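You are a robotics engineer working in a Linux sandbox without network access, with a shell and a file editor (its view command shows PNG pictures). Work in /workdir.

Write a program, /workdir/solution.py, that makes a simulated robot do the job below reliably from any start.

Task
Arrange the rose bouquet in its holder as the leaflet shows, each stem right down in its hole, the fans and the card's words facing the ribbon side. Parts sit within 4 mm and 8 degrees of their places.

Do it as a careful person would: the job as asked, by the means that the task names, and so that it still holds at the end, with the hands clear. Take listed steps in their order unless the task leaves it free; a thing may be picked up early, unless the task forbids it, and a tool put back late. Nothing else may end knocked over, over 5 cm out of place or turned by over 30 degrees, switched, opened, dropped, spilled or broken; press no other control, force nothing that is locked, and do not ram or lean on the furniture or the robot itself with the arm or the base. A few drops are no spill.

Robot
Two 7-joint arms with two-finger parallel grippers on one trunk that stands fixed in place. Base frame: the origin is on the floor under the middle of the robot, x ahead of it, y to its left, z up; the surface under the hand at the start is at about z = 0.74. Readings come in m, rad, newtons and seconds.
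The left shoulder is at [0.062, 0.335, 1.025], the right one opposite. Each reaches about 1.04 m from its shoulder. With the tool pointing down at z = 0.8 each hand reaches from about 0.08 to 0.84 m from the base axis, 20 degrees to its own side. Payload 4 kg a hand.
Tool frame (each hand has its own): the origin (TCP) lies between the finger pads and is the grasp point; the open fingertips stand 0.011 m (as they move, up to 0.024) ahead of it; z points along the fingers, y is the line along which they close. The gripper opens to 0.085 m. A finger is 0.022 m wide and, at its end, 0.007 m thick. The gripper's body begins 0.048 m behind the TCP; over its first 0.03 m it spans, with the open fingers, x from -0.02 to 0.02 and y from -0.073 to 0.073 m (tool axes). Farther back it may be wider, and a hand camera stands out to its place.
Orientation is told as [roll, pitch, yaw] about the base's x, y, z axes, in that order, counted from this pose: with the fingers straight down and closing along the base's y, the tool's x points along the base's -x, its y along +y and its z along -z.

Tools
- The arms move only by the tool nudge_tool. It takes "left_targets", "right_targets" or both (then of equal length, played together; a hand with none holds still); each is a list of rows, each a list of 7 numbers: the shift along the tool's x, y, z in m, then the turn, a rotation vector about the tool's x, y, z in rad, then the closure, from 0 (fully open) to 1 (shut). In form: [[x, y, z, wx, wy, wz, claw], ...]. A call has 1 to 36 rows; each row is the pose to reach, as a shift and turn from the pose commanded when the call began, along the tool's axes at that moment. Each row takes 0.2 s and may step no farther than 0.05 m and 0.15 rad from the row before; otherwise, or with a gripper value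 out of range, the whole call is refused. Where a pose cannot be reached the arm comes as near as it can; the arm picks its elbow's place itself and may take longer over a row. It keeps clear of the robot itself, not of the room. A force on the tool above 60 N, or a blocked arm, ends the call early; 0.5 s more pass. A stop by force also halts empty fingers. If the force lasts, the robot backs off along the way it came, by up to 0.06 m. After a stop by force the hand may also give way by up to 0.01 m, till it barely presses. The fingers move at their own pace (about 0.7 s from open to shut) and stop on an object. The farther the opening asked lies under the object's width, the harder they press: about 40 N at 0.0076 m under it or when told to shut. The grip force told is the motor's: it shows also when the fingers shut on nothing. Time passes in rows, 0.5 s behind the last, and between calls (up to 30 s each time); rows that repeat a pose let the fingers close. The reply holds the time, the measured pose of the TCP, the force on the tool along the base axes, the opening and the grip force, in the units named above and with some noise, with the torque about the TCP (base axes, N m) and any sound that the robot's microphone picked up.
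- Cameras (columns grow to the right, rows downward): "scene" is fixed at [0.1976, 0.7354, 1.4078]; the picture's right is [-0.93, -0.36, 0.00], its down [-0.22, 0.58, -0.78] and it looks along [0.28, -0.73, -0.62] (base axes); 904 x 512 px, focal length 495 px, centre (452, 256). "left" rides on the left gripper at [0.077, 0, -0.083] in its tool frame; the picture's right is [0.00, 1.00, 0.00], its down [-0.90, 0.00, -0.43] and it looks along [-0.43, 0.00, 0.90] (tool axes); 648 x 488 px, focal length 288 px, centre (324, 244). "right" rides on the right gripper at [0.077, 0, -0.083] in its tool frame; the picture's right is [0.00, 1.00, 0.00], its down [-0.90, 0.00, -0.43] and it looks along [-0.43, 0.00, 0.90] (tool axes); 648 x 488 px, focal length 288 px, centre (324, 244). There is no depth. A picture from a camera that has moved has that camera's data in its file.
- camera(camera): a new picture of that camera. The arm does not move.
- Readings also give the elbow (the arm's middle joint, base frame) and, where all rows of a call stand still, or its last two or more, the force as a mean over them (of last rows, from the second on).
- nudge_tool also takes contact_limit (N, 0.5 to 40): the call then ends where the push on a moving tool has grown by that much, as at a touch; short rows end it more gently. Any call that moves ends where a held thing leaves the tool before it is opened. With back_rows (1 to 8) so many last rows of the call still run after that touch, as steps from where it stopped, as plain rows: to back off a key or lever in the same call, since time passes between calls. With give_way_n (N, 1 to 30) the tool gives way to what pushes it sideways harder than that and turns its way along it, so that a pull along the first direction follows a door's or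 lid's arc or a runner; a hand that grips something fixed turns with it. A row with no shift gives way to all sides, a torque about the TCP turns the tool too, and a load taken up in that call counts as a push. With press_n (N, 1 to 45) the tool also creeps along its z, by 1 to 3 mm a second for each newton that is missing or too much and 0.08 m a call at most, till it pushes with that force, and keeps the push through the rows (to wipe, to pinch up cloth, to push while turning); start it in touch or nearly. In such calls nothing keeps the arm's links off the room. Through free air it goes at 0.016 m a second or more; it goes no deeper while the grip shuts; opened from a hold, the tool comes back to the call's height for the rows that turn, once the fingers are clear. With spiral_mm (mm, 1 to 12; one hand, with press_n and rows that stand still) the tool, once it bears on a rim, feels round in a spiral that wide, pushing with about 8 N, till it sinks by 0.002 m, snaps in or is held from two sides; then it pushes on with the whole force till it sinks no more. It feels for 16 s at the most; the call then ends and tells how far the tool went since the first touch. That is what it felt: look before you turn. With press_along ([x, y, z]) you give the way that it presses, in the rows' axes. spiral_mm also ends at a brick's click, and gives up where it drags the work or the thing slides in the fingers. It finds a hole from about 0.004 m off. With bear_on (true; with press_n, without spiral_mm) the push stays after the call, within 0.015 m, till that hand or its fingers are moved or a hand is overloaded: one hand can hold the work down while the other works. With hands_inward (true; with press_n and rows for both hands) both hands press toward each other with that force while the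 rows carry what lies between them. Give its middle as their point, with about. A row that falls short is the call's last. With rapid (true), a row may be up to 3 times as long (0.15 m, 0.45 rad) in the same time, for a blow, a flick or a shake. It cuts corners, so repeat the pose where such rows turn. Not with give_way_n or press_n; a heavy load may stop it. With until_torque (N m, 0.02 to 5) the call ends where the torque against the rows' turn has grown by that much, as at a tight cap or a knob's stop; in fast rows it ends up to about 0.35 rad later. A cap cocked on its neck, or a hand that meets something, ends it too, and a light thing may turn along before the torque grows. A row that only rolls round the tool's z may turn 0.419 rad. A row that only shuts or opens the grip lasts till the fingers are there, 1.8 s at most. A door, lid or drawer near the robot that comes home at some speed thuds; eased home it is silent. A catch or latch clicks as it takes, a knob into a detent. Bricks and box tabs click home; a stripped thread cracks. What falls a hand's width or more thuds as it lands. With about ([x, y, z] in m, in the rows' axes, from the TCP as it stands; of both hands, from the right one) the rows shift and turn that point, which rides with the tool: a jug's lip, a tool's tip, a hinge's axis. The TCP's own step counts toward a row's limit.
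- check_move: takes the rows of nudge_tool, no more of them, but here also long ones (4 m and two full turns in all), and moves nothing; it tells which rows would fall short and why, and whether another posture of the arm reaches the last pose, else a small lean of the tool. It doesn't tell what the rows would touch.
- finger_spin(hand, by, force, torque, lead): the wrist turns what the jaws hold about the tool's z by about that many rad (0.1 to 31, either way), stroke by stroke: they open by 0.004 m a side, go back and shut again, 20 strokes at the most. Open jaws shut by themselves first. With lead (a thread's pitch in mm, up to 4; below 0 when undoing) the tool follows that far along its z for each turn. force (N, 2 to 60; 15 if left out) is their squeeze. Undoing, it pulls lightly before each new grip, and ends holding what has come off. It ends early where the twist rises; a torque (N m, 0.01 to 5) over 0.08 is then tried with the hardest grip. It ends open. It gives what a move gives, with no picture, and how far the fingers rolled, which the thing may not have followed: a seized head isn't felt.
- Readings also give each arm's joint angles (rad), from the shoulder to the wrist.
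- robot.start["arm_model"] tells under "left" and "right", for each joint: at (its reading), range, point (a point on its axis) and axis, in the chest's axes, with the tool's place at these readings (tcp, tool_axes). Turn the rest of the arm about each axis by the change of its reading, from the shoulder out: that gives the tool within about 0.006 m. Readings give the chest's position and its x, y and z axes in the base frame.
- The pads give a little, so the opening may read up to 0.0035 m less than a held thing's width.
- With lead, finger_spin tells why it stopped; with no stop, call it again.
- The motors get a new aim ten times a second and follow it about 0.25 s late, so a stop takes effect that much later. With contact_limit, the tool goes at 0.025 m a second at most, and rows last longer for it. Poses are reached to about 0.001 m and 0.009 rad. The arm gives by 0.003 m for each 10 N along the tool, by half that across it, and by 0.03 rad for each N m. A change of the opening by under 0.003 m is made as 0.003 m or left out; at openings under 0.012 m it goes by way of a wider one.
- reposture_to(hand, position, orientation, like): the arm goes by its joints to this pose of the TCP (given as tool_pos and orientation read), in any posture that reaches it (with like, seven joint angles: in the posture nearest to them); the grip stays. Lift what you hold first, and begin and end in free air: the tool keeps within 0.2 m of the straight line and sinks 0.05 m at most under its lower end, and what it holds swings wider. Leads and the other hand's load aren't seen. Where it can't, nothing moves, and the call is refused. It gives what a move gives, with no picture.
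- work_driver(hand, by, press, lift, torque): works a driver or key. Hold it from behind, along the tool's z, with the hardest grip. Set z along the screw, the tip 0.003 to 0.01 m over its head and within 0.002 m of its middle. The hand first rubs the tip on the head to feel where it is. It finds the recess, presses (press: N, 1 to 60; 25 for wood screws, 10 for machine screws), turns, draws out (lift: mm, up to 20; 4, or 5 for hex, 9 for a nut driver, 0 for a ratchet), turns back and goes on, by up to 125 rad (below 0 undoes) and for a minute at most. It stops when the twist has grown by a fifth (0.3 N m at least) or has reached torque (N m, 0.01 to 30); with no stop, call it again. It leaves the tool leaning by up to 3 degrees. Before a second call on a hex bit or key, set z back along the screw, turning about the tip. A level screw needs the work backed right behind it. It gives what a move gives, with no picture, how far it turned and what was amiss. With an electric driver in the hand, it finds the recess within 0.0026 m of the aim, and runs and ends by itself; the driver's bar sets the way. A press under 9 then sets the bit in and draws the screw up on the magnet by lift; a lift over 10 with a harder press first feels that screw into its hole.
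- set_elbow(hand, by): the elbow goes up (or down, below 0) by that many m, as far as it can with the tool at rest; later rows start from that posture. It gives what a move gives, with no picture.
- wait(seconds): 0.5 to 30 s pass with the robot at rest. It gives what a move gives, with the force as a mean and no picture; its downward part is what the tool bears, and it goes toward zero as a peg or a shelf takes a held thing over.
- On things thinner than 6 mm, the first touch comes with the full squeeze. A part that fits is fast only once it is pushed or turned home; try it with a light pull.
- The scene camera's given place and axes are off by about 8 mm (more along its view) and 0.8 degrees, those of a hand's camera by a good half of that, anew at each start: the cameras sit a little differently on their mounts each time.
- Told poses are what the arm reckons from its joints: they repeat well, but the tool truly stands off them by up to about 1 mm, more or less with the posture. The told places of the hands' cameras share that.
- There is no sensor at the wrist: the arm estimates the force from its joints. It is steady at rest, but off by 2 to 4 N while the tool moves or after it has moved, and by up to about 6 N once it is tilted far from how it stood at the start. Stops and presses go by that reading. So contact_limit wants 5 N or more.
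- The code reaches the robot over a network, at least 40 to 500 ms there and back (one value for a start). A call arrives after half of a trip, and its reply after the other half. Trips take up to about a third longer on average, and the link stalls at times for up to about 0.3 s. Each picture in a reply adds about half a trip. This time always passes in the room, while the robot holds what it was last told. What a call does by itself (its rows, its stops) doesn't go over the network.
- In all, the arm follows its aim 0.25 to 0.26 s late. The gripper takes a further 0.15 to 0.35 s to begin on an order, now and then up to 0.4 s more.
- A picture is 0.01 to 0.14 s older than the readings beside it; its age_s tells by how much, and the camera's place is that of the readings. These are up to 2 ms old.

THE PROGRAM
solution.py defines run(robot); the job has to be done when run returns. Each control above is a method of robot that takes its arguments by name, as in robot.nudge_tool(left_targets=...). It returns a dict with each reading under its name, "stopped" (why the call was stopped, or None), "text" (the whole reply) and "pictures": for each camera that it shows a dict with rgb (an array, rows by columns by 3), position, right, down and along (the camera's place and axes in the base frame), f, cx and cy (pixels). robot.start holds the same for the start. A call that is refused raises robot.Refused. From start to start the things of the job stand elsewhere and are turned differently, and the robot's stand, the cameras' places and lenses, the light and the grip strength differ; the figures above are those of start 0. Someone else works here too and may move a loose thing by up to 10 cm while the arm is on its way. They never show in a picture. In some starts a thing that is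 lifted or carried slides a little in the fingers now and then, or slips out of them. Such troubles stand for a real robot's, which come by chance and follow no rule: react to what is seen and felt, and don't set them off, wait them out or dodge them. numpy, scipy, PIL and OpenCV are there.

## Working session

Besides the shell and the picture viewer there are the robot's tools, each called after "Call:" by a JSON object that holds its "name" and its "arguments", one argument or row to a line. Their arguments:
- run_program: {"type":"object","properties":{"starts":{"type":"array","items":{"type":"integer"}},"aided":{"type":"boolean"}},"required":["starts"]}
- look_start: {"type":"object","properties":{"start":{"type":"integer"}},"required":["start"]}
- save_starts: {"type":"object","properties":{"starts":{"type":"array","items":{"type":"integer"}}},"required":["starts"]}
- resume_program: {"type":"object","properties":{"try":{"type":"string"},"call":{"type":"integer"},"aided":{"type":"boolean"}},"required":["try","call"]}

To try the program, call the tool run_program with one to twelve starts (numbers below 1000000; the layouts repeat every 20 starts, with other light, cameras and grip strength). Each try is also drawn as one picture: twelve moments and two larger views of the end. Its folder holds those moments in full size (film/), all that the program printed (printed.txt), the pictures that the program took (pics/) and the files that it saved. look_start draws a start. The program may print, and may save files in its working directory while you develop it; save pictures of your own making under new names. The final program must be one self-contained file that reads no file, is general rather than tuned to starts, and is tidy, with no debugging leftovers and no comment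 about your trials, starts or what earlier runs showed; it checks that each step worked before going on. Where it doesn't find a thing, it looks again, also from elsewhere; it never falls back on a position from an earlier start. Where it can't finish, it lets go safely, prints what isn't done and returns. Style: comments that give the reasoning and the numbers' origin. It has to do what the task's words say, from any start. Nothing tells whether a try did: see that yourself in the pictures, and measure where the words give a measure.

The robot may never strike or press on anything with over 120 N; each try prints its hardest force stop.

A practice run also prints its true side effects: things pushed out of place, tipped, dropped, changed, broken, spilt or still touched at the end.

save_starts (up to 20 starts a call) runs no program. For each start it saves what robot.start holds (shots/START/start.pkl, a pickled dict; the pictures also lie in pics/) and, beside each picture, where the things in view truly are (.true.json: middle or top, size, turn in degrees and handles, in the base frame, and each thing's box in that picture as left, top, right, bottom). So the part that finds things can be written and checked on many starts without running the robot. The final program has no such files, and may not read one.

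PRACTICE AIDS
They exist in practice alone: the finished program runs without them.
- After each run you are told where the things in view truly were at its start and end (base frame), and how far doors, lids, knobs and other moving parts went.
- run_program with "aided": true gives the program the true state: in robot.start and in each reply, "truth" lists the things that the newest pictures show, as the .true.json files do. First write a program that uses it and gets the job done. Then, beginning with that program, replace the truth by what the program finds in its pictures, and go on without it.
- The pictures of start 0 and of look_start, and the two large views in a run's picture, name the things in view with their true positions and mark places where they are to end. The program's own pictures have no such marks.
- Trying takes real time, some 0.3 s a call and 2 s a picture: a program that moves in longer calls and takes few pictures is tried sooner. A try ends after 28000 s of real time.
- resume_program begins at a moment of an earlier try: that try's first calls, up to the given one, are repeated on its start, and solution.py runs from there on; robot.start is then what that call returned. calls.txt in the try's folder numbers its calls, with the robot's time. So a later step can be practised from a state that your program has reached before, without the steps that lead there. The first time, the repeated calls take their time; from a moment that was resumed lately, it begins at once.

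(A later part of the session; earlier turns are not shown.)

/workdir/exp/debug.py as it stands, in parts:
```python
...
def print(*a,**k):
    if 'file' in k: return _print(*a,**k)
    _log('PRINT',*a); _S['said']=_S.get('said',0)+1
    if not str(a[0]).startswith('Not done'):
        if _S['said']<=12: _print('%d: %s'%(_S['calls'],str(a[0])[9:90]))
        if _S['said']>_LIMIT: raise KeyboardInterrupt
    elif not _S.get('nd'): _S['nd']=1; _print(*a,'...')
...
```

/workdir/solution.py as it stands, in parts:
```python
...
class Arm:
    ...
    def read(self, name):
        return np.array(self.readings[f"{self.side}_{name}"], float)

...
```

```bash
cd /workdir && cat src/j_job.py && cat src/h_plan.py && cat exp/cling.py | head -80
```

```text
# ----------------------------------------------------------------------------------------------
# The job
# ----------------------------------------------------------------------------------------------

MOST_STEPS = 160       # the job takes 36 if each part can go straight to its slot
MOST_SETBACKS = 40
MOST_SURVEYS = 24
MOST_ATTEMPTS = 4      # at a slot, with one grip
FAULTS = Setback, LookupError, ValueError, cv2.error      # the last three from a fit that has nothing to go by
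# Where the right and the left camera aim in a survey: first at the middles of the table's halves,
# then, while something is missing, toward its near, far and left parts.
SURVEY_AIMS = [[(0.49, -0.28), (0.46, 0.24)], [(0.40, -0.12), (0.44, 0.46)], [(0.58, -0.36), (0.56, 0.10)]]


@dataclass
class Errand:
    """What is to become of the part in the hand."""
    slot: Slot
    origin: np.ndarray
    attempts: int = 0


class Job:
    def __init__(self, robot):
        self.cell = Cell(robot)
        self.scene, self.planner = self.cell.scene, Planner(self.cell)
        self.hands = Hands(self.cell, self.planner)
        self.arms = self.cell.right, self.cell.left
        self.surveys = 0
        self.survey_due = True
        self.errand = None
        self.measured = None       # the arm that has measured the holder or a board since it was last touched, and which

    def loaded(self):
        return next((arm for arm in self.arms if arm.load), None)

    def survey_table(self):
        """Pictures of the whole table, from other sides each time, until all parts are accounted for."""
        for aims in SURVEY_AIMS:
            views, phase = [], 0.2 + 0.4 * self.surveys
            self.surveys += 1
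            for arm, aim in zip(self.arms, aims):
                views += self.cell.look(arm, overview(np.r_[aim, TABLE + 0.04], phase))
                if not self.scene.holder:
                    calibrate(arm, [view for view in views if view.arm is arm])
                    balance(arm, [view for view in views if view.arm is arm])
            self.scene.find_furniture(views)
            self.scene.take_stock(self.scene.survey(views), list(self.scene.loose))
            if not self.scene.missing():
                break
        self.survey_due, self.measured = False, None

    def inspect(self, arm, slot, slope=73 * DEG, count=3):
        """Measures a slot with the camera of the arm that will fill it, and checks what is in the holder."""
        base = self.scene.base(slot)
        for _ in range(3):
            target = carry(base.place, slot.mouth * (1 if slot.board else [0.6, 0.5, 1]))
            survey = Survey(self.cell.look(arm, self.cell.round_about(arm, target, slope, 0.24, count)))
            if not self.scene.follow(survey, base):
                break
        self.measured = arm, base
        if slot.board:
            self.scene.put(base, survey.by_empty_holes(base))
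            return
        seen = self.scene.measure_holes(survey)
        for filled in self.scene.slots:
            if filled.part and self.scene.check_slot(survey, filled, seen) is False:
                self.scene.loose.append(replace(filled.part, score=0))
                filled.part = None
                raise Surprise(f"the {filled.name} is not to be seen in its place")

    def look_closely(self, arm, part):
        """Returns the parts that this look has found, or found again."""
        count, slope = (3, 62 * DEG) if part.standing else (4, 60 * DEG)
        target = part.middle if part.standing else carry(part.place, part.kind.middle * 0.7)
        views = self.cell.look(arm, self.cell.round_about(arm, target, slope, 0.25, count))
        survey = self.scene.survey(views)
        for board in self.scene.boards:
            if board.solids()[-1].distance(target) < 0.15:      # from farther off too little of it shows
                self.scene.follow(survey, board)
        near = [other for other in self.scene.loose if length(other.middle - part.middle) < 0.12]
        self.scene.take_stock(survey, near, {other.kind for other in near})
        return [other for other in self.scene.loose if other.certain and length(other.middle - part.middle) < 0.12]

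    def next_plan(self):
        """A plan whose part, and whose slot, the acting arm has just seen for itself; None if all slots are filled."""
        seen, plan, stuck = {}, None, False
        for _ in range(10):
            slots = self.scene.next_slots()
            if not slots:
                return None
            parts = [part for part in self.scene.loose if any(slot.kind is part.kind for slot in slots)]
            doubted = next((part for part in parts if (stuck or not part.certain) and part not in seen), None)
            if doubted:
                arm = self.planner.nearer_first(doubted.middle)[0]
                seen |= {doubted: None} | dict.fromkeys(self.look_closely(arm, doubted), arm)
                continue
            parts = [part for part in parts if part.certain]
            # The arm that has looked keeps the task, unless its look has shown that to be much harder.
            again = plan and self.planner.choose([part for part in parts if seen.get(part) is plan.arm] or parts, slots, [plan.arm])
            plan = again if again and again.cost < plan.cost + 1.5 else self.planner.choose(parts, slots)
            if not plan and (stuck or not parts):
                raise Surprise(f"no part for the {slots[0].name} " + ("can be gripped" if parts else "is to be seen"))
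            if not plan:
                stuck = True       # from close by, a part may prove to lie better than it seemed
                continue
            if plan.slot and self.measured != (plan.arm, self.scene.base(plan.slot)):
                self.inspect(plan.arm, plan.slot)
            elif seen.get(plan.part) is plan.arm:
                return plan
            seen |= dict.fromkeys(self.look_closely(plan.arm, plan.part), plan.arm)
        raise Surprise("the parts don't look the same from one look to the next")

    def take_next(self):
        plan = self.next_plan()
        if plan and plan.grip:
            self.errand = Errand(plan.slot, plan.part.middle)
            self.hands.pick(plan)
        elif plan:
            self.hands.drag(plan)
            if length(plan.part.middle - self.scene.holder.middle) < 0.3:      # it may have shoved the holder
                self.inspect(plan.arm, self.scene.slots[1])

    def deliver(self, arm):
        """Brings the load to its slot. If that keeps failing it is put aside, to be gripped anew."""
        errand = self.errand
        self.hands.check_load(arm)
        if errand.slot and errand.attempts >= MOST_ATTEMPTS:
            holes = [] if errand.slot.board else self.planner.parking(arm.load)
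            errand.slot, errand.attempts = next((hole for hole in holes if self.planner.seat(arm, hole)), None), 0
        errand.attempts += 1
        slot = errand.slot
        if not slot:
            part = self.hands.lay_down(arm, errand.origin)
        else:
            if self.measured != (arm, self.scene.base(slot)):
                self.inspect(arm, slot)
            if not slot.depth:
                self.hands.gauge_strip(arm)
            elif arm.grip.final or arm.grip.width > STEM:
                self.hands.gauge_stem(arm, 0.04 * (errand.attempts - 1))
            visit = self.planner.seat(arm, slot)
            if not visit:
                errand.attempts = MOST_ATTEMPTS
                raise Setback(f"the {slot.name} can't be set in as it is held")
            self.measured = None
            part = self.hands.seat(arm, slot, visit, wary=errand.attempts < 3)
        if slot in self.scene.slots:
            slot.part = part
        else:
            self.scene.loose.append(replace(part, laid=part.laid + 1))

    def step(self):
        """Does the next thing that is due. Returns False once a last look has found all parts in their slots."""
        if self.loaded():
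            self.deliver(self.loaded())
        elif self.survey_due:
            if not self.surveys:
                self.cell.unfold()
            self.survey_table()
        elif self.scene.open_slots():
            self.take_next()
        else:
            self.inspect(self.planner.nearer_first(self.scene.holder.middle)[0], self.scene.slots[1], 58 * DEG, 4)
            return False
        return True

    def take_note(self, fault):
        print(f"Setback: {fault}")
        self.survey_due |= type(fault) is not Setback
        if self.loaded() and not self.loaded().holds_something():
            self.loaded().load, self.survey_due = None, True

    def finish(self):
        """Puts down what is still held, draws both arms back and tells what is left."""
        for arm in self.arms:
            try:
                if arm.load:
                    self.scene.loose.append(self.hands.lay_down(arm, self.errand.origin))
                self.cell.rest(arm)
            except FAULTS as fault:
                self.take_note(fault)
        for slot in self.scene.open_slots():
            print(f"Not done: the {slot.name}")

    def do(self):
        setbacks = 0
        for _ in range(MOST_STEPS):
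            try:
                if setbacks >= MOST_SETBACKS or self.surveys > MOST_SURVEYS or not self.step():
                    break
            except FAULTS as fault:
                setbacks += 1
                self.take_note(fault)
        self.finish()


def run(robot):
    Job(robot).do()


# ----------------------------------------------------------------------------------------------
# Choosing the part, the arm and the grip
# ----------------------------------------------------------------------------------------------

APPROACH = 0.06       # the fingers come and go along their own line over this distance
HOVER = 0.03          # a part begins its way down this far over what stands round its place
EASY = 1.2            # a plan of this cost is taken without a search for a better one
GROPE = 0.004         # so much lower than it is seen, the ground under a lying part may be felt for
ENTERED = 0.015       # a stem that is this deep is in its hole, and not just in the rim
SLACKS = 0, 0.004, 0.009
DETOUR = 2.5          # the cost of laying a flower down and gripping it anew


@dataclass(eq=False)
class Visit:
    """The tool's pose at a thing, with the straight ways to it and away from it."""
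    tool: np.ndarray
    way_in: np.ndarray     # from that pose to where the way in begins
    way_out: np.ndarray
    posture: np.ndarray    # where the way in begins
    opening: float
    cost: float


@dataclass(eq=False)
class Plan:
    arm: Arm
    part: Thing
    grip: Grip             # None if the part is only to be dragged, along the way out
    pick: Visit
    slot: Slot             # None if the part is only to be laid down where it can be gripped better
    cost: float


def cheapest(plans):
    return min(filter(None, plans), key=lambda plan: plan.cost, default=None)


def skin_gaps(skins, tools, solids, enough):
    return np.min([clearance(carry(tools, skin), solids, enough) for skin in skins], 0)


def assess(arm, tools, way_in, way_out, opening, solids):
    """What it costs to visit each of these poses, and the postures to begin with. Poses that are out
    of reach, or that leave too little room, cost infinitely much."""
    costs, postures = np.zeros(len(tools)), np.zeros((len(tools), 7))
    ways = [np.broadcast_to(way, (len(tools), 3)) for way in (way_in, way_out)]
    wrists = carry(tools, -0.31 * Z)
    chosen = np.flatnonzero((tools[:, 2, 2] < -0.15) & (length(wrists - arm.shoulder) < 0.74))
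    near = [solid for solid in solids if len(chosen) and solid.distance(tools[chosen, :3, 3]).min() < 0.42]
    # The fingers need 1 mm and would like 6; the hand, farther from what was looked at, 5 and 15.
    for skins, least, ample in ((finger_skins(opening), 0.001, 0.006), (HAND_SKINS, 0.005, 0.015)):
        gaps = np.full(len(tools), ample)
        for shift in [0 * ways[0]] + [share * way for way in ways for share in (0.15, 0.4, 0.7, 1)]:
            if len(chosen):
                gaps[chosen] = np.minimum(gaps[chosen], skin_gaps(skins, shifted(tools, shift)[chosen], near, ample))
                chosen = chosen[gaps[chosen] > least]
        costs += 1.5 * ((ample - gaps) / (ample - least)) ** 2
    if len(chosen):
        postures[chosen], reached = arm.solve(shifted(tools, ways[0])[chosen])
        chosen = chosen[reached]
    angles = postures.copy()
    for shift in (0 * ways[0], ways[1]):
        if len(chosen):
            ends, reached = arm.converge(shifted(tools, shift)[chosen], angles[chosen], 10)
            room = clearance(arm.link_points(ends), solids, 0.1) - LINK_RADIUS
            # A wrist that is nearly straight, or an elbow, makes the joints race in a straight move, and the elbow swing.
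            racing, tight = ramp(np.abs(ends[:, 5]), 0.5, 0.15), ramp(arm.elbow_room(ends, solids), ELBOW_PLAY, 0)
            sound = reached & (room > 0.01) & (racing + tight < 1.3) & (np.abs(ends - angles[chosen]).max(1) < 0.7)
            angles[chosen] = ends
            costs[chosen] += racing + tight ** 2 + 0.3 * ramp(ends[:, 3], 0.7, 0.4)
            chosen = chosen[sound]
    costs += 0.1 * np.abs(postures[:, 4]) + 0.03 * np.abs(postures[:, 6]) + 0.5 * (postures[:, 5] < 0)
    return np.where(np.isin(np.arange(len(tools)), chosen), costs, np.inf), postures


def best_visits(arm, grips, tools, way_in, way_out, openings, solids, surcharge=0.0):
    """The best visit with each grip, of its row of tool poses. A way of None leads along the fingers."""
    visits = {}
    ways = [-APPROACH * tools[..., :3, 2] if way is None else np.broadcast_to(way, tools.shape[:2] + (3,))
            for way in (way_in, way_out)]
    for opening in sorted(set(openings)):
        rows = np.flatnonzero(np.equal(openings, opening))
        costs, postures = assess(arm, tools[rows].reshape(-1, 4, 4), *(way[rows].reshape(-1, 3) for way in ways), opening, solids)
        costs = costs.reshape(len(rows), -1) + np.broadcast_to(surcharge, tools.shape[:2])[rows]
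        for row, cost, posture in zip(rows, costs, postures.reshape(len(rows), -1, 7)):
            best = np.argmin(cost)
            if np.isfinite(cost[best]):
                visits[grips[row]] = Visit(tools[row, best], ways[0][row, best], ways[1][row, best], posture[best], opening, cost[best])
    return visits


def way_up(part, firm, yielding):
    """The shift that takes the part out from among its neighbours, and a cost for brushing them. From
    under something it is drawn out along its own length."""
    if part.standing or part.kind in STRIPS:
        return 0.07 * Z, 0.0
    shifts = 0.07 * unit([Z + lean * heading(azimuth) for lean in (0, 0.5, 1) for azimuth in np.arange(8) * np.pi / 4])
    shifts = np.vstack([shifts, np.outer([-0.1, 0.1], unit(part.axis * [1, 1, 0])) + 0.015 * Z])
    skin = np.vstack([solid.skin(0.006) for solid in part.solids()])
< truncated lines 304-408 >
...abs(length((spots - arm.shoulder)[:, :2]) - 0.5) - 8 * rooms
        solids, skins = self.scene.solids(), [solid.skin(0.02) for solid in kind.solids]
        for _ in range(12):
            spot = spots[np.argmin(costs)]
            costs[length(spots - spot) < 0.08] = np.inf
            place = pose(spot) @ spun(np.arctan2(*(arm.shoulder - spot)[1::-1]))
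            releases, rests = (place @ np.array([getattr(bed, name) for bed in kind.beds]) for name in ("release", "rest"))
            gaps = skin_gaps(skins, rests, things, 0.04)
            surcharge = [bed.cost for bed in kind.beds] + np.where(gaps > 0.01, 2 * ramp(gaps, 0.04, 0.01), np.inf)
            tools = shifted(releases[:, None] @ spun(np.array(kind.turns)) @ inverse(hold), 0.002 * Z)
            visits = best_visits(arm, range(len(tools)), tools, 0.05 * Z, None, [grip.release] * len(tools), solids, surcharge[:, None])
            for number in sorted(visits, key=lambda number: visits[number].cost)[:3]:
                yield visits[number], Thing(kind, rests[number])

    def bed(self, arm, near):
        """The best of these for the load: one from which it can go straight to its slot, or a sheet to a board."""
        kind, best = arm.load.kind, (np.inf, None, None)
        slots = self.scene.parking(kind) if kind in SHEETS else self.scene.next_slots(kind)
        if arm.load.laid and slots:        # the last bed was no use: this one is nearer to where it has to go
            near = min((self.scene.goal(slot)[:3, 3] for slot in slots), key=lambda goal: length(goal - near))
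        for visit, part in itertools.islice(self.beds(arm, arm.load, arm.grip, arm.hold, near), 18):
            onward = self.direct([part], slots)
            best = min(best, (visit.cost + (onward.cost if onward else 10), visit, part), key=lambda option: option[0])
            if best[0] < DETOUR + 1:
                break
        return best[1:]

    def parking(self, part):
        """The holes of the boards in which a part could be stood, to be gripped anew. For a flower they must lead on."""
        holes = self.scene.parking(part.kind) if part.kind.bare else []
        if part.kind in SHEETS:
            return holes
        onward = self.plans([Thing(part.kind, self.scene.goal(hole), standing=True) for hole in holes], self.scene.next_slots(part.kind))
        return [hole for hole, plan in zip(holes, onward) if plan and plan.cost < DETOUR + 1]

    def laying(self, part, arms):
        """The best way to lay a part on the open table, or None."""
        plans = [Plan(arm, part, grip, pick, None, grip.cost + pick.cost + 2 * rank)
                 for rank, arm in enumerate(self.nearer_first(part.middle - 0.1 * Y, arms))
                 for grip, pick in self.picks(arm, part, part.kind.grips).items()]
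        best = None
        # A flower that is held from its top can't be laid flat.
        for plan in sorted(plans, key=lambda plan: plan.cost + 2 * (part.kind not in STRIPS and abs(plan.grip.place[2, 2]) > 0.8))[:8]:
            if not best or plan.cost < best.cost - 0.5:
                visit, _ = next(self.beds(plan.arm, part, plan.grip, inverse(plan.grip.place), part.middle), (None, None))
                if visit and (not best or plan.cost + visit.cost < best.cost):
                    best = replace(plan, cost=plan.cost + visit.cost)
        return best

    def drag_costs(self, part, shifts):
        """What speaks against each of these shifts of a lying part. It should come no nearer to anything
        on its way, and end well on the table, with its stem in the open and fit to be gripped. What has been
        tried is not tried again soon."""
        table, skin = self.scene.table, np.vstack([solid.grown(-0.004).skin(0.012) for solid in part.solids()])
        things = self.scene.solids(part, table) + table.solids()[1:]
        ways = skin + shifts[:, None, None] * np.linspace(0, 1, 12)[:, None, None]
        touches = ramp(clearance(ways[..., None, :], things, 0.006), 0.006, -0.001)
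        costs = 6 * length(shifts) + 50 * (touches - touches[:, :1]).max(1).mean(1)
        costs += sum(4 * ramp(length(part.middle + shifts - goal), 0.045, 0) for goal in self.drag_goals)
        if part.kind in SHEETS:
            ends = pose(shifts + np.r_[part.place[:2, 3], TABLE + 0.003], frame(part.axis * [1, 1, 0], np.cross(Z, part.axis)))
            on_board = (clearance(carry(ends, [0.03 * Z]), things) < 0) & (carry(part.place, 0.03 * Z)[2] > BOARD)
            ends[:, 2, 3] += (BOARD - TABLE) * on_board
        else:
            ends = pose(shifts + part.place[:3, 3], frame(part.axis, Z))
            # Sideways a flower rolls out from under the fingers; head first, they catch behind its head.
            costs += 30 * np.abs(np.cross(shifts, part.axis)[:, 2]) + 2 * (shifts @ part.axis < 0)
        stems = carry(ends, [0.04 * Z])
        tools = shifted(ends, GROPE * Z)[:, None] @ np.array([grip.place for grip in part.kind.grips if grip.width == STEM])
        onward = np.full(len(shifts), 7.0)
        for arm in (self.cell.left, self.cell.right):
            for number, visit in best_visits(arm, range(len(tools)), tools, None, 0.07 * Z, [0.02] * len(tools), self.scene.solids(part)).items():
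                onward[number] = min(onward[number], visit.cost)
        return (costs + onward + 5 * ramp(carry(inverse(table.place), ways[:, -1])[..., 0].min(1), 0.06, 0)
                + 2 * ramp(clearance(stems + 0.12 * Z, things, 0.15), 0.15, 0.07) + 6 * np.abs(length(stems[:, 0, :2]) - 0.5))

    def dragging(self, part, arms):
        """The best way to drag a lying sheet or flower with shut fingers, or None. A sheet is pressed where it lies
        on something, and rather not on its stick. One of the ways tried is along the rack's rails."""
        shifts = np.vstack([ring(size, 16) for size in (0.02, 0.04, 0.08, 0.13, 0.19)]) @ self.scene.boards[0].place[:3, :3].T
        costs, solids = self.drag_costs(part, shifts), self.scene.solids(part)
        spots = carry(part.place, np.outer(np.linspace(0.12, 0.88, 6) if part.kind in SHEETS else [0.55], part.kind.size * Z))
        axes = (turn(np.outer(ALL_ROUND[::2], Z))[:, None] @ turn(np.outer(both_ways(25, 45), DEG * Y)) @ TOOL_AT_REST).reshape(-1, 3, 3)
        lowest = axes[:, :, 2] * fingertip(0) - axes[:, :, 0] * 0.011 * np.sign(axes[:, 2:, 0])      # of the fingers' ends
        tools = pose(spots[:, None] + (part.kind.solids[-1].half[1] + 0.003) * Z - lowest, axes).reshape(1, -1, 4, 4)
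        surcharge = np.repeat(100 * clearance(spots[:, None], solids) + 10 * length(spots - part.middle), len(axes)) + self.regret(tools)
        return cheapest(Plan(arm, part, None, visit, None, costs[number] + visit.cost)
                        for arm in self.nearer_first(part.middle, arms) for number in np.argsort(costs)[:5]
                        for visit in best_visits(arm, [0], tools, 0.05 * Z, shifts[number], [0], solids, surcharge).values())

    def detour(self, part, arms):
        """The best way to move a part to where it can be gripped better, or is out of the way; or None.
        A board's hole is for what stands already, can't be laid down, or has been laid down to no avail.
        It is also the only place where a fallen sheet can be gripped by its faces again."""
        if part.kind in SHEETS:
            plan = self.direct([part], self.parking(part), arms) or (None if part.standing else self.laying(part, arms))
        else:
            plan = self.laying(part, arms)
            if part.laid or part.standing or not plan:
                plan = plan and replace(plan, cost=plan.cost + DETOUR * part.laid + part.standing)
                plan = cheapest([plan, self.direct([part], self.parking(part), arms)])
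        if not part.standing and part.kind not in STRIPS:
            # It is dragged if grips keep failing, or none is found. Tighter ones are tried first, unless it is
            # a sheet that has not been moved before: a stick among other things is easily missed.
            misses = sum(length(tool[:3, 3] - part.middle) < 0.15 for tool in self.failures)
            patience = min(part.laid, 2) if part.kind in SHEETS else 2
            if misses > max(patience, 1) or not plan and self.slack >= SLACKS[patience]:
                plan = self.dragging(part, arms) or plan
        return plan and replace(plan, cost=plan.cost + DETOUR * (1 + part.laid))

    def choose(self, parts, slots, arms=None):
        """The next move toward filling one of the slots with one of the parts, or None."""
        def gap(other):
            return clearance(np.vstack([solid.skin(0.02) for part in parts for solid in part.solids()])[None], other.solids(), 1)[0]

        plan = None
        for self.slack in SLACKS if parts else ():
            plan = self.direct(sorted(parts, key=lambda part: not part.standing), slots, arms)
            if not plan and not any(self.prospects(arm, slot) for arm in self.nearer_first(parts[0].middle) for slot in slots):
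                continue       # the slots are hemmed in, and no detour of a part would change that
            if not plan or plan.cost > DETOUR + 1:
                plan = cheapest([plan] + [self.detour(part, arms) for part in parts])
            if not plan:
                # None of them can be gripped, so what is nearest to them is taken away.
                others = [other for other in self.scene.loose if other not in parts and other.laid < 2 and gap(other) < 0.08]
                plan = next(filter(None, (self.detour(other, arms) for other in sorted(others, key=gap))), None)
            if plan:
                break
        self.slack = 0.0
        return plan

    def station(self, arm, watcher, raised):
        """Where to show the load to the other hand's camera, with nothing between them: four tool poses
        a quarter turn apart, the posture for the first of them, and the watcher's posture."""
        kind, side, solids = arm.load.kind, np.sign(arm.shoulder[1]), self.scene.solids()
        load = np.vstack([solid.skin(0.02) for solid in arm.load.solids(arm.hold)])
        swept = [Solid.rod(length(load[:, :2]).max() + 0.02, 0, load[:, 2].max()), Solid.rod(0.09, -0.08, 0.02), Solid.rod(0.125, -0.17, -0.08)]
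        swept_skin = np.vstack([solid.skin(0.03) for solid in swept])
        # A part that slips out should neither roll over the table's edge nor fall into the bouquet.
        edge = self.scene.table.place[0, 3]
        ahead = max(edge + 0.13, 0.38) + np.arange(0, 0.22, 0.03)
        raised += 0.06 * (kind is FAN)      # its pale stick must not be seen against the table
        heights = TABLE + 0.13 + raised + load[:, 2].max() + np.arange(0, 0.16, 0.025)
        spots = pose(lattice(ahead, side * np.arange(0.1, 0.45, 0.05), heights), TOOL_AT_REST)
        spots = spots[clearance(carry(spots, swept_skin), solids, 0.03) > 0.02]
        gaps = spots[:, 0, 3] - edge, length((spots[:, :3, 3] - self.scene.holder.middle)[:, :2])
        costs = 3 * spots[:, 2, 3] + 2 * np.maximum(0.3 - np.array(gaps), 0).sum(0) + length(spots[:, :2, 3] - [0.5, 0.25 * side]) / 2
        for spot in spots[np.argsort(costs)[::7][:40]]:
            tip, target = (carry(spot, carry(arm.hold, along * Z)[2] * Z) for along in (0, min(kind.bare / 2, 0.04)))
            azimuth = np.arctan2(*(watcher.shoulder + 0.2 * X - target)[1::-1])
            blocked = solids + [solid.at(spot) for solid in swept + HAND_SOLIDS[-1:]]
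            lookout = self.cell.viewpoint(watcher, target, azimuth, 2 * DEG, 0.25, blocked)
            if lookout is None:
                continue
            # Seen end on, a slanting stem would hide behind its head: it is shown at 45 degrees to the sight line.
            eye = carry(watcher.forward(lookout)[0][0], CAMERA_PLACE)
            sight = unit((eye - target) * [1, 1, 0])
            wide = length(arm.hold[:2, 3]) + 0.03
            stems = tip + lattice(np.linspace(-wide, wide, 7), 0, [-0.015, 0.01, 0.04]) @ frame(Z, np.cross(Z, sight)).T
            if any(solid.grown(0.005).hides(eye, stems).any() for solid in solids):
                continue
            places = shifted(spot, np.outer([-0.024, -0.008, 0.008, 0.024], np.cross(Z, sight)))
            postures = arm.converge(places, self.cell.resting_posture(arm), 30)[0]
            postures[:, 6] = np.sign(arm.angles[6] or 1) * np.array([3, 1, -1, -3]) * np.pi / 4
            facing = arm.forward(postures[0])[0][0, :3, 0]
            offset = np.arctan2(np.cross(sight, facing)[2], sight @ facing) % (np.pi / 2) - np.pi / 4
            postures[:, 6] += np.clip(offset, -0.4, 0.4) * -np.sign(arm.forward(postures[0])[2][0, 6, 2])
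            tools = arm.forward(postures)[0]
            if (length(tools[:, :3, 3] - places[:, :3, 3]) < 0.002).all():
                return tools, postures[0], lookout
        raise Setback(f"no place to look at the {kind.name} in the hand")
def run(robot):
    cell = Cell(robot); arm = cell.right; rng = np.random.default_rng(int(abs(arm.tool[0, 3]) * 1e5) % 1000)
    def where(near=None):
        T = robot.camera(camera="right").get("truth") or []
        T = [t for t in T if "euc" in t["name"] and t["tilt"] < 25]
        return np.array(T[0]["centre"]) if T else None
    c = next(np.array(t["centre"]) for t in robot.start["truth"] if "euc" in t["name"] and t["tilt"] < 10)
    z0 = c[2]
    top = pose([c[0], c[1], 1.0], arm.tool[:3, :3]); arm.glide(top)
    grips_ = [g for g in EUCALYPTUS.grips if g.final and g.width > STEM and g.cost < 3]
    log = []
    for n in range(22):
        g = grips_[rng.integers(len(grips_))]; place = pose([c[0], c[1], z0 - 0.079])
        tools = place @ spun(np.arange(36) * 10 * DEG) @ g.place
        tool = tools[np.argmax(tools[:, :3, 0] @ (spun(rng.uniform(-0.3, 0.3))[:3, :3] @ top[:3, 0]))]
        back = -0.06 * tool[:3, 2]
        arm.opening = g.opening
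        arm.glide(shifted(tool, back)); arm.glide(tool, 0.006)
        arm.set_opening(0); w = arm.width
        tool = place @ spun(rng.uniform(0.3, 0.6)) @ inverse(place) @ tool; back = -0.06 * tool[:3, 2]
        arm.glide(shifted(tool, 0.008 * Z)); arm.glide(tool, 0.004)
        note = ""
        def dip():
            arm.set_opening(0.044); s = arm.glide(shifted(tool, -0.016 * Z), 0.002, contact_limit=12)
            arm.glide(shifted(tool, back / 4), 0.006); return "!" if s else ""
        if n % 2:
            note = "dip" + dip()
        else:
            arm.set_opening(g.release); arm.glide(shifted(tool, back / 4), 0.006)
        p = where()
        if p is not None and p[2] > z0 + 0.004:
            note += " CLING%.0f" % ((p[2] - z0) * 1e3)
            arm.glide(tool, 0.006); note += dip(); p = where()
            note += " freed" if p is not None and p[2] < z0 + 0.004 else " STILL"
        arm.glide(shifted(tool, back), 0.006)
        log.append("%.0f%s" % (w * 1e3, note))
        if p is None: break
        c = c * 0.5 + p * 0.5
    print(", ".join(log))
```

```bash
cd /workdir && python3 build.py && cat src/*.py | cmp - solution.py; wc solution.py; tail -5 solution.py; grep -n "truth\|open(\|np.load\|imwrite\|pickle" solution.py; python3 -c "import ast;ast.parse(open('solution.py').read());print('ok')"; cp solution.py tmp/solution_b048.py; md5sum solution.py; cat build.py
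```

```text
2641 lines
  2641  18756 151394 solution.py
        self.finish()


def run(robot):
    Job(robot).do()
ok
3832e8bf847f2d7486b8f5a1bf6bb1cf  solution.py
"""build.py [exp file]: src/*.py -> lib.py (always) and solution.py (plus the experiment's run, if given)"""
import sys,glob,os
os.chdir('/workdir')
text=''.join(open(f).read() for f in sorted(glob.glob('src/*.py')))
open('lib.py','w').write(text)
if len(sys.argv)>1 and sys.argv[1]=='lib': sys.exit()
for f in sys.argv[1:]: text+='\n\n'+open(f).read()
open('solution.py','w').write(text)
print(len(text.splitlines()),'lines')
```

Call:
{"name": "run_program", "arguments": {
  "starts": [206,207,208,209,210,211]
}}

```text
start 206: the program ran to its end; ended at 2822 s after 1777 calls; force stops 0; side effects: none; picture: runs/048_start206/film.png
truly, at the start (base frame, m): bouquet holder middle [0.522, -0.076, 0.775], turned -162.0 degrees; low foam strip middle [0.404, 0.219, 0.77], turned -98.0 degrees; medium foam strip middle [0.477, 0.176, 0.78], turned 87.0 degrees; tall foam strip middle [0.551, 0.2, 0.79], turned -98.0 degrees; short rose middle [0.356, -0.302, 0.76], turned -159.0 degrees; short rose middle [0.396, -0.38, 0.802], turned -90.0 degrees; short rose middle [0.369, -0.5, 0.758], turned 50.0 degrees; short rose middle [0.422, -0.301, 0.767], turned 17.0 degrees; short rose middle [0.474, -0.381, 0.802], turned -90.0 degrees; short rose middle [0.492, -0.482, 0.77], turned -2.0 degrees; short rose middle [0.535, -0.258, 0.763], turned -34.0 degrees; short rose middle [0.553, -0.381, 0.802], turned -90.0 degrees; short rose middle [0.552, -0.459, 0.802], turned -90.0 degrees; eucalyptus sprig middle [0.693, -0.284, 0.755], turned -4.0 degrees; eucalyptus sprig middle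 [0.686, -0.424, 0.755], turned 37.0 degrees; card pick middle [0.626, -0.459, 0.828], turned -90.0 degrees
truly, at the end (base frame, m): bouquet holder middle [0.522, -0.076, 0.775], turned -162.0 degrees; low foam strip middle [0.504, -0.021, 0.768], turned 18.0 degrees; medium foam strip middle [0.518, -0.068, 0.778], turned -162.0 degrees; tall foam strip middle [0.535, -0.115, 0.788], turned -162.0 degrees; short rose middle [0.552, -0.004, 0.808], turned 104.0 degrees; short rose middle [0.455, -0.036, 0.808], turned -44.0 degrees; short rose middle [0.541, -0.059, 0.828], turned -123.0 degrees; short rose middle [0.492, -0.076, 0.828], turned 123.0 degrees; short rose middle [0.502, -0.02, 0.808], turned -56.0 degrees; short rose middle [0.49, -0.131, 0.848], turned -144.0 degrees; short rose middle [0.577, -0.099, 0.848], turned -149.0 degrees; short rose middle [0.443, -0.094, 0.828], turned -56.0 degrees; short rose middle [0.593, -0.042, 0.828], turned -70.0 degrees; eucalyptus sprig middle [0.624, -0.088, 0.873], turned -144.0 degrees; eucalyptus sprig middle [0.451, -0.145, 0.873], turned -167.0 degrees; card pick middle [0.537, -0.113, 0.874], turned -162.0 degrees
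Setback: the red rose is no longer in the right hand
Setback: the red rose in hole 2 of the back row did not go down
Setback: the right arm was stopped on its way: stopped in row 22 (right hand): the held thing left the tool; the commanded pose is now the measured one
Setback: the eucalyptus sprig is no longer in the right hand

start 207: the program ran to its end; ended at 2925 s after 1623 calls; force stops 0; side effects: none; picture: runs/048_start207/film.png
truly, at the start (base frame, m): bouquet holder middle [0.456, -0.069, 0.775], turned 164.0 degrees; low foam strip middle [0.318, 0.169, 0.77], turned -86.0 degrees; medium foam strip middle [0.412, 0.196, 0.78], turned -92.0 degrees; tall foam strip middle [0.492, 0.289, 0.79], turned 88.0 degrees; short rose middle [0.457, -0.231, 0.766], turned -8.0 degrees; short rose middle [0.39, -0.297, 0.763], turned -104.0 degrees; short rose middle [0.361, -0.412, 0.802], turned -90.0 degrees; short rose middle [0.436, -0.257, 0.802], turned -90.0 degrees; short rose middle [0.438, -0.332, 0.802], turned -90.0 degrees; short rose middle [0.434, -0.412, 0.802], turned -89.0 degrees; short rose middle [0.509, -0.253, 0.802], turned -93.0 degrees; short rose middle [0.543, -0.275, 0.805], turned -69.0 degrees; short rose middle [0.613, -0.4, 0.773], turned -84.0 degrees; eucalyptus sprig middle [0.581, -0.211, 0.758], turned -11.0 degrees; eucalyptus sprig middle [0.65, -0.329, 0.765], turned -62.0 degrees; card pick middle [0.587, -0.413, 0.828], turned -89.0 degrees
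truly, at the end (base frame, m): bouquet holder middle [0.454, -0.068, 0.775], turned 163.0 degrees; low foam strip middle [0.469, -0.012, 0.768], turned -17.0 degrees; medium foam strip middle [0.455, -0.059, 0.778], turned -16.0 degrees; tall foam strip middle [0.442, -0.108, 0.788], turned -16.0 degrees; short rose middle [0.517, -0.028, 0.808], turned 31.0 degrees; short rose middle [0.418, 0.001, 0.808], turned 134.0 degrees; short rose middle [0.47, -0.014, 0.808], turned -31.0 degrees; short rose middle [0.482, -0.066, 0.828], turned -92.0 degrees; short rose middle [0.432, -0.051, 0.828], turned -83.0 degrees; short rose middle [0.531, -0.083, 0.828], turned -14.0 degrees; short rose middle [0.382, -0.038, 0.828], turned -35.0 degrees; short rose middle [0.488, -0.12, 0.848], turned 53.0 degrees; short rose middle [0.4, -0.094, 0.848], turned 42.0 degrees; eucalyptus sprig middle [0.354, -0.08, 0.873], turned 5.0 degrees; eucalyptus sprig middle [0.532, -0.132, 0.873], turned 55.0 degrees; card pick middle [0.44, -0.109, 0.874], turned 164.0 degrees
Setback: the white rose in hole 3 of the middle row did not go down
Setback: the fan in socket 1 did not go down

start 208: the program ran to its end; ended at 2088 s after 1082 calls; force stops 0; side effects: bouquet white3 is still touched; picture: runs/048_start208/film.png
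truly, at the start (base frame, m): bouquet holder middle [0.46, 0.063, 0.775], turned 10.0 degrees; low foam strip middle [0.343, 0.341, 0.77], turned -89.0 degrees; medium foam strip middle [0.417, 0.341, 0.78], turned -89.0 degrees; tall foam strip middle [0.491, 0.342, 0.79], turned -89.0 degrees; short rose middle [0.306, -0.166, 0.755], turned 21.0 degrees; short rose middle [0.353, -0.277, 0.802], turned -84.0 degrees; short rose middle [0.361, -0.354, 0.802], turned -84.0 degrees; short rose middle [0.369, -0.063, 0.756], turned 86.0 degrees; short rose middle [0.43, -0.269, 0.802], turned -84.0 degrees; short rose middle [0.438, -0.347, 0.802], turned -84.0 degrees; short rose middle [0.501, -0.185, 0.802], turned -84.0 degrees; short rose middle [0.51, -0.259, 0.802], turned -81.0 degrees; short rose middle [0.531, -0.27, 0.805], turned -59.0 degrees; eucalyptus sprig middle [0.58, -0.175, 0.827], turned -84.0 degrees; eucalyptus sprig middle [0.587, -0.253, 0.827], turned -84.0 degrees; card pick middle [0.59, -0.332, 0.828], turned -84.0 degrees
truly, at the end (base frame, m): bouquet holder middle [0.46, 0.063, 0.775], turned 10.0 degrees; low foam strip middle [0.468, 0.008, 0.768], turned -170.0 degrees; medium foam strip middle [0.462, 0.057, 0.778], turned -170.0 degrees; tall foam strip middle [0.453, 0.105, 0.788], turned 10.0 degrees; short rose middle [0.416, 0.0, 0.808], turned 132.0 degrees; short rose middle [0.52, 0.018, 0.808], turned -55.0 degrees; short rose middle [0.469, 0.009, 0.808], turned -35.0 degrees; short rose middle [0.414, -0.237, 0.837], turned 1.0 degrees; short rose middle [0.437, 0.053, 0.828], turned -114.0 degrees; short rose middle [0.496, -0.147, 0.802], turned -64.0 degrees; short rose middle [0.386, 0.045, 0.828], turned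 -18.0 degrees; short rose middle [0.54, 0.071, 0.828], turned -62.0 degrees; short rose middle [0.592, 0.061, 0.794], turned -31.0 degrees; eucalyptus sprig middle [0.574, -0.119, 0.826], turned -74.0 degrees; eucalyptus sprig middle [0.588, -0.201, 0.827], turned -92.0 degrees; card pick middle [0.618, -0.277, 0.828], turned -60.0 degrees
Setback: the fingers shut to 0 mm on the tall strip
Setback: no place to lay the white rose down
Setback: no place to lay the white rose down
Setback: no place to lay the white rose down
Setback: no place to lay the white rose down
Setback: no place to lay the white rose down
Setback: no place to lay the white rose down
Setback: no place to lay the white rose down
Setback: no place to lay the white rose down
Setback: no place to lay the white rose down
Setback: no place to lay the white rose down
Setback: no place to lay the white rose down
Setback: no place to lay the white rose down
Setback: no place to lay the white rose down
Setback: no place to lay the white rose down
Setback: no place to lay the white rose down
Setback: no place to lay the white rose down
Setback: no place to lay the white rose down
Setback: no place to lay the white rose down
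Setback: no place to lay the white rose down
Setback: no place to lay the white rose down
Setback: no place to lay the white rose down
Setback: no place to lay the white rose down
Setback: no place to lay the white rose down
Setback: no place to lay the white rose down
Setback: no place to lay the white rose down
Setback: no place to lay the white rose down
Setback: no place to lay the white rose down
Setback: no place to lay the white rose down
Setback: no place to lay the white rose down
Setback: no place to lay the white rose down
Setback: no place to lay the white rose down
Setback: no place to lay the white rose down
Setback: no place to lay the white rose down
Setback: no place to lay the white rose down
Setback: no place to lay the white rose down
Setback: no place to lay the white rose down
Setback: no place to lay the white rose down
Setback: no place to lay the white rose down
Setback: no place to lay the white rose down
Setback: no place to lay the white rose down
Not done: the white rose in hole 3 of the middle row
Not done: the red rose in hole 2 of the back row
Not done: the red rose in hole 4 of the back row
Not done: the eucalyptus sprig in hole 1 of the back row
Not done: the eucalyptus sprig in hole 5 of the back row
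Not done: the card in hole 3 of the back row
Not done: the fan in socket 1
Not done: the fan in socket 2

start 209: the program ran to its end; ended at 3467 s after 1734 calls; force stops 0; side effects: none; picture: runs/048_start209/film.png
truly, at the start (base frame, m): bouquet holder middle [0.486, 0.152, 0.775], turned 3.0 degrees; low foam strip middle [0.311, 0.43, 0.768], turned 101.0 degrees; medium foam strip middle [0.428, 0.397, 0.78], turned -89.0 degrees; tall foam strip middle [0.502, 0.399, 0.79], turned -89.0 degrees; short rose middle [0.353, -0.061, 0.766], turned 84.0 degrees; short rose middle [0.385, -0.141, 0.765], turned 164.0 degrees; short rose middle [0.366, -0.323, 0.756], turned -88.0 degrees; short rose middle [0.425, -0.1, 0.802], turned -91.0 degrees; short rose middle [0.428, -0.179, 0.802], turned -93.0 degrees; short rose middle [0.452, -0.241, 0.768], turned 159.0 degrees; short rose middle [0.536, -0.042, 0.756], turned -57.0 degrees; short rose middle [0.503, -0.178, 0.802], turned -90.0 degrees; short rose middle [0.53, -0.275, 0.77], turned 161.0 degrees; eucalyptus sprig middle [0.626, -0.056, 0.755], turned -177.0 degrees; eucalyptus sprig middle [0.582, -0.179, 0.827], turned -90.0 degrees; card pick middle [0.581, -0.26, 0.828], turned -90.0 degrees
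truly, at the end (base frame, m): bouquet holder middle [0.487, 0.152, 0.775], turned 3.0 degrees; low foam strip middle [0.49, 0.094, 0.768], turned 3.0 degrees; medium foam strip middle [0.488, 0.144, 0.778], turned -177.0 degrees; tall foam strip middle [0.486, 0.192, 0.788], turned -177.0 degrees; short rose middle [0.437, 0.093, 0.808], turned 173.0 degrees; short rose middle [0.542, 0.097, 0.808], turned -146.0 degrees; short rose middle [0.463, 0.144, 0.828], turned 40.0 degrees; short rose middle [0.515, 0.146, 0.828], turned 171.0 degrees; short rose middle [0.491, 0.096, 0.808], turned -69.0 degrees; short rose middle [0.53, 0.195, 0.848], turned 99.0 degrees; short rose middle [0.567, 0.149, 0.828], turned -149.0 degrees; short rose middle [0.411, 0.139, 0.828], turned -31.0 degrees; short rose middle [0.438, 0.191, 0.848], turned 164.0 degrees; eucalyptus sprig middle [0.577, 0.194, 0.873], turned -90.0 degrees; eucalyptus sprig middle [0.398, 0.185, 0.873], turned -69.0 degrees; card pick middle [0.483, 0.194, 0.874], turned 3.0 degrees

start 210: the program ran to its end; ended at 2283 s after 1318 calls; force stops 0; side effects: none; picture: runs/048_start210/film.png
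truly, at the start (base frame, m): bouquet holder middle [0.418, -0.008, 0.775], turned -82.0 degrees; low foam strip middle [0.335, 0.288, 0.77], turned -94.0 degrees; medium foam strip middle [0.408, 0.313, 0.78], turned 94.0 degrees; tall foam strip middle [0.483, 0.278, 0.79], turned -94.0 degrees; short rose middle [0.349, -0.228, 0.802], turned -86.0 degrees; short rose middle [0.355, -0.308, 0.802], turned -86.0 degrees; short rose middle [0.36, -0.385, 0.802], turned -86.0 degrees; short rose middle [0.426, -0.223, 0.802], turned -86.0 degrees; short rose middle [0.432, -0.303, 0.802], turned -86.0 degrees; short rose middle [0.451, -0.408, 0.767], turned -89.0 degrees; short rose middle [0.508, -0.148, 0.756], turned -166.0 degrees; short rose middle [0.508, -0.296, 0.802], turned -86.0 degrees; short rose middle [0.523, -0.423, 0.763], turned 142.0 degrees; eucalyptus sprig middle [0.632, -0.193, 0.755], turned 22.0 degrees; eucalyptus sprig middle [0.587, -0.291, 0.827], turned -86.0 degrees; card pick middle [0.586, -0.373, 0.828], turned -86.0 degrees
truly, at the end (base frame, m): bouquet holder middle [0.418, -0.008, 0.775], turned -82.0 degrees; low foam strip middle [0.363, -0.016, 0.768], turned -82.0 degrees; medium foam strip middle [0.409, -0.01, 0.778], turned 98.0 degrees; tall foam strip middle [0.459, -0.003, 0.788], turned -82.0 degrees; short rose middle [0.355, 0.034, 0.808], turned -64.0 degrees; short rose middle [0.369, -0.069, 0.808], turned -58.0 degrees; short rose middle [0.363, -0.016, 0.808], turned -9.0 degrees; short rose middle [0.407, 0.014, 0.828], turned 146.0 degrees; short rose middle [0.412, -0.035, 0.828], turned -67.0 degrees; short rose middle [0.451, 0.041, 0.848], turned 114.0 degrees; short rose middle [0.422, -0.088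, 0.828], turned -112.0 degrees; short rose middle [0.397, 0.068, 0.828], turned -31.0 degrees; short rose middle [0.464, -0.05, 0.848], turned -131.0 degrees; eucalyptus sprig middle [0.469, -0.095, 0.873], turned 142.0 degrees; eucalyptus sprig middle [0.448, 0.085, 0.873], turned -58.0 degrees; card pick middle [0.461, -0.001, 0.874], turned -82.0 degrees

start 211: the program ran to its end; ended at 3245 s after 1667 calls; force stops 1, the hardest at 68 N; side effects: none; picture: runs/048_start211/film.png
truly, at the start (base frame, m): bouquet holder middle [0.374, 0.091, 0.775], turned -5.0 degrees; low foam strip middle [0.271, 0.437, 0.77], turned -92.0 degrees; medium foam strip middle [0.367, 0.443, 0.78], turned -101.0 degrees; tall foam strip middle [0.439, 0.429, 0.79], turned -101.0 degrees; short rose middle [0.298, -0.1, 0.802], turned -90.0 degrees; short rose middle [0.3, -0.18, 0.802], turned -90.0 degrees; short rose middle [0.3, -0.258, 0.802], turned -90.0 degrees; short rose middle [0.375, -0.1, 0.802], turned -90.0 degrees; short rose middle [0.377, -0.18, 0.802], turned -90.0 degrees; short rose middle [0.377, -0.258, 0.802], turned -90.0 degrees; short rose middle [0.452, -0.08, 0.774], turned -10.0 degrees; short rose middle [0.662, -0.116, 0.756], turned -96.0 degrees; short rose middle [0.649, -0.145, 0.759], turned -73.0 degrees; eucalyptus sprig middle [0.525, -0.067, 0.763], turned 94.0 degrees; eucalyptus sprig middle [0.503, -0.405, 0.755], turned -15.0 degrees; card pick middle [0.526, -0.258, 0.828], turned -90.0 degrees
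truly, at the end (base frame, m): bouquet holder middle [0.373, 0.091, 0.775], turned -4.0 degrees; low foam strip middle [0.367, 0.035, 0.768], turned 175.0 degrees; medium foam strip middle [0.372, 0.083, 0.778], turned 176.0 degrees; tall foam strip middle [0.375, 0.132, 0.788], turned 175.0 degrees; short rose middle [0.317, 0.04, 0.808], turned -76.0 degrees; short rose middle [0.421, 0.032, 0.808], turned -89.0 degrees; short rose middle [0.399, 0.082, 0.828], turned -88.0 degrees; short rose middle [0.344, 0.084, 0.828], turned -54.0 degrees; short rose middle [0.369, 0.035, 0.808], turned -72.0 degrees; short rose middle [0.448, 0.078, 0.828], turned -63.0 degrees; short rose middle [0.295, 0.09, 0.828], turned 77.0 degrees; short rose middle [0.331, 0.136, 0.848], turned -168.0 degrees; short rose middle [0.422, 0.13, 0.848], turned -149.0 degrees; eucalyptus sprig middle [0.287, 0.137, 0.873], turned -69.0 degrees; eucalyptus sprig middle [0.462, 0.123, 0.873], turned -27.0 degrees; card pick middle [0.377, 0.133, 0.874], turned -5.0 degrees
Setback: the eucalyptus sprig is no longer where it was seen
Setback: the part in the rack did not go down
Setback: the right arm was stopped on its way: stopped in row 5 (right hand): the force on the tool passed its limit at 68 N (the readings are from after the stop); the commanded pose is now the measured one
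Setback: the part in the rack can't be set in as it is held
```

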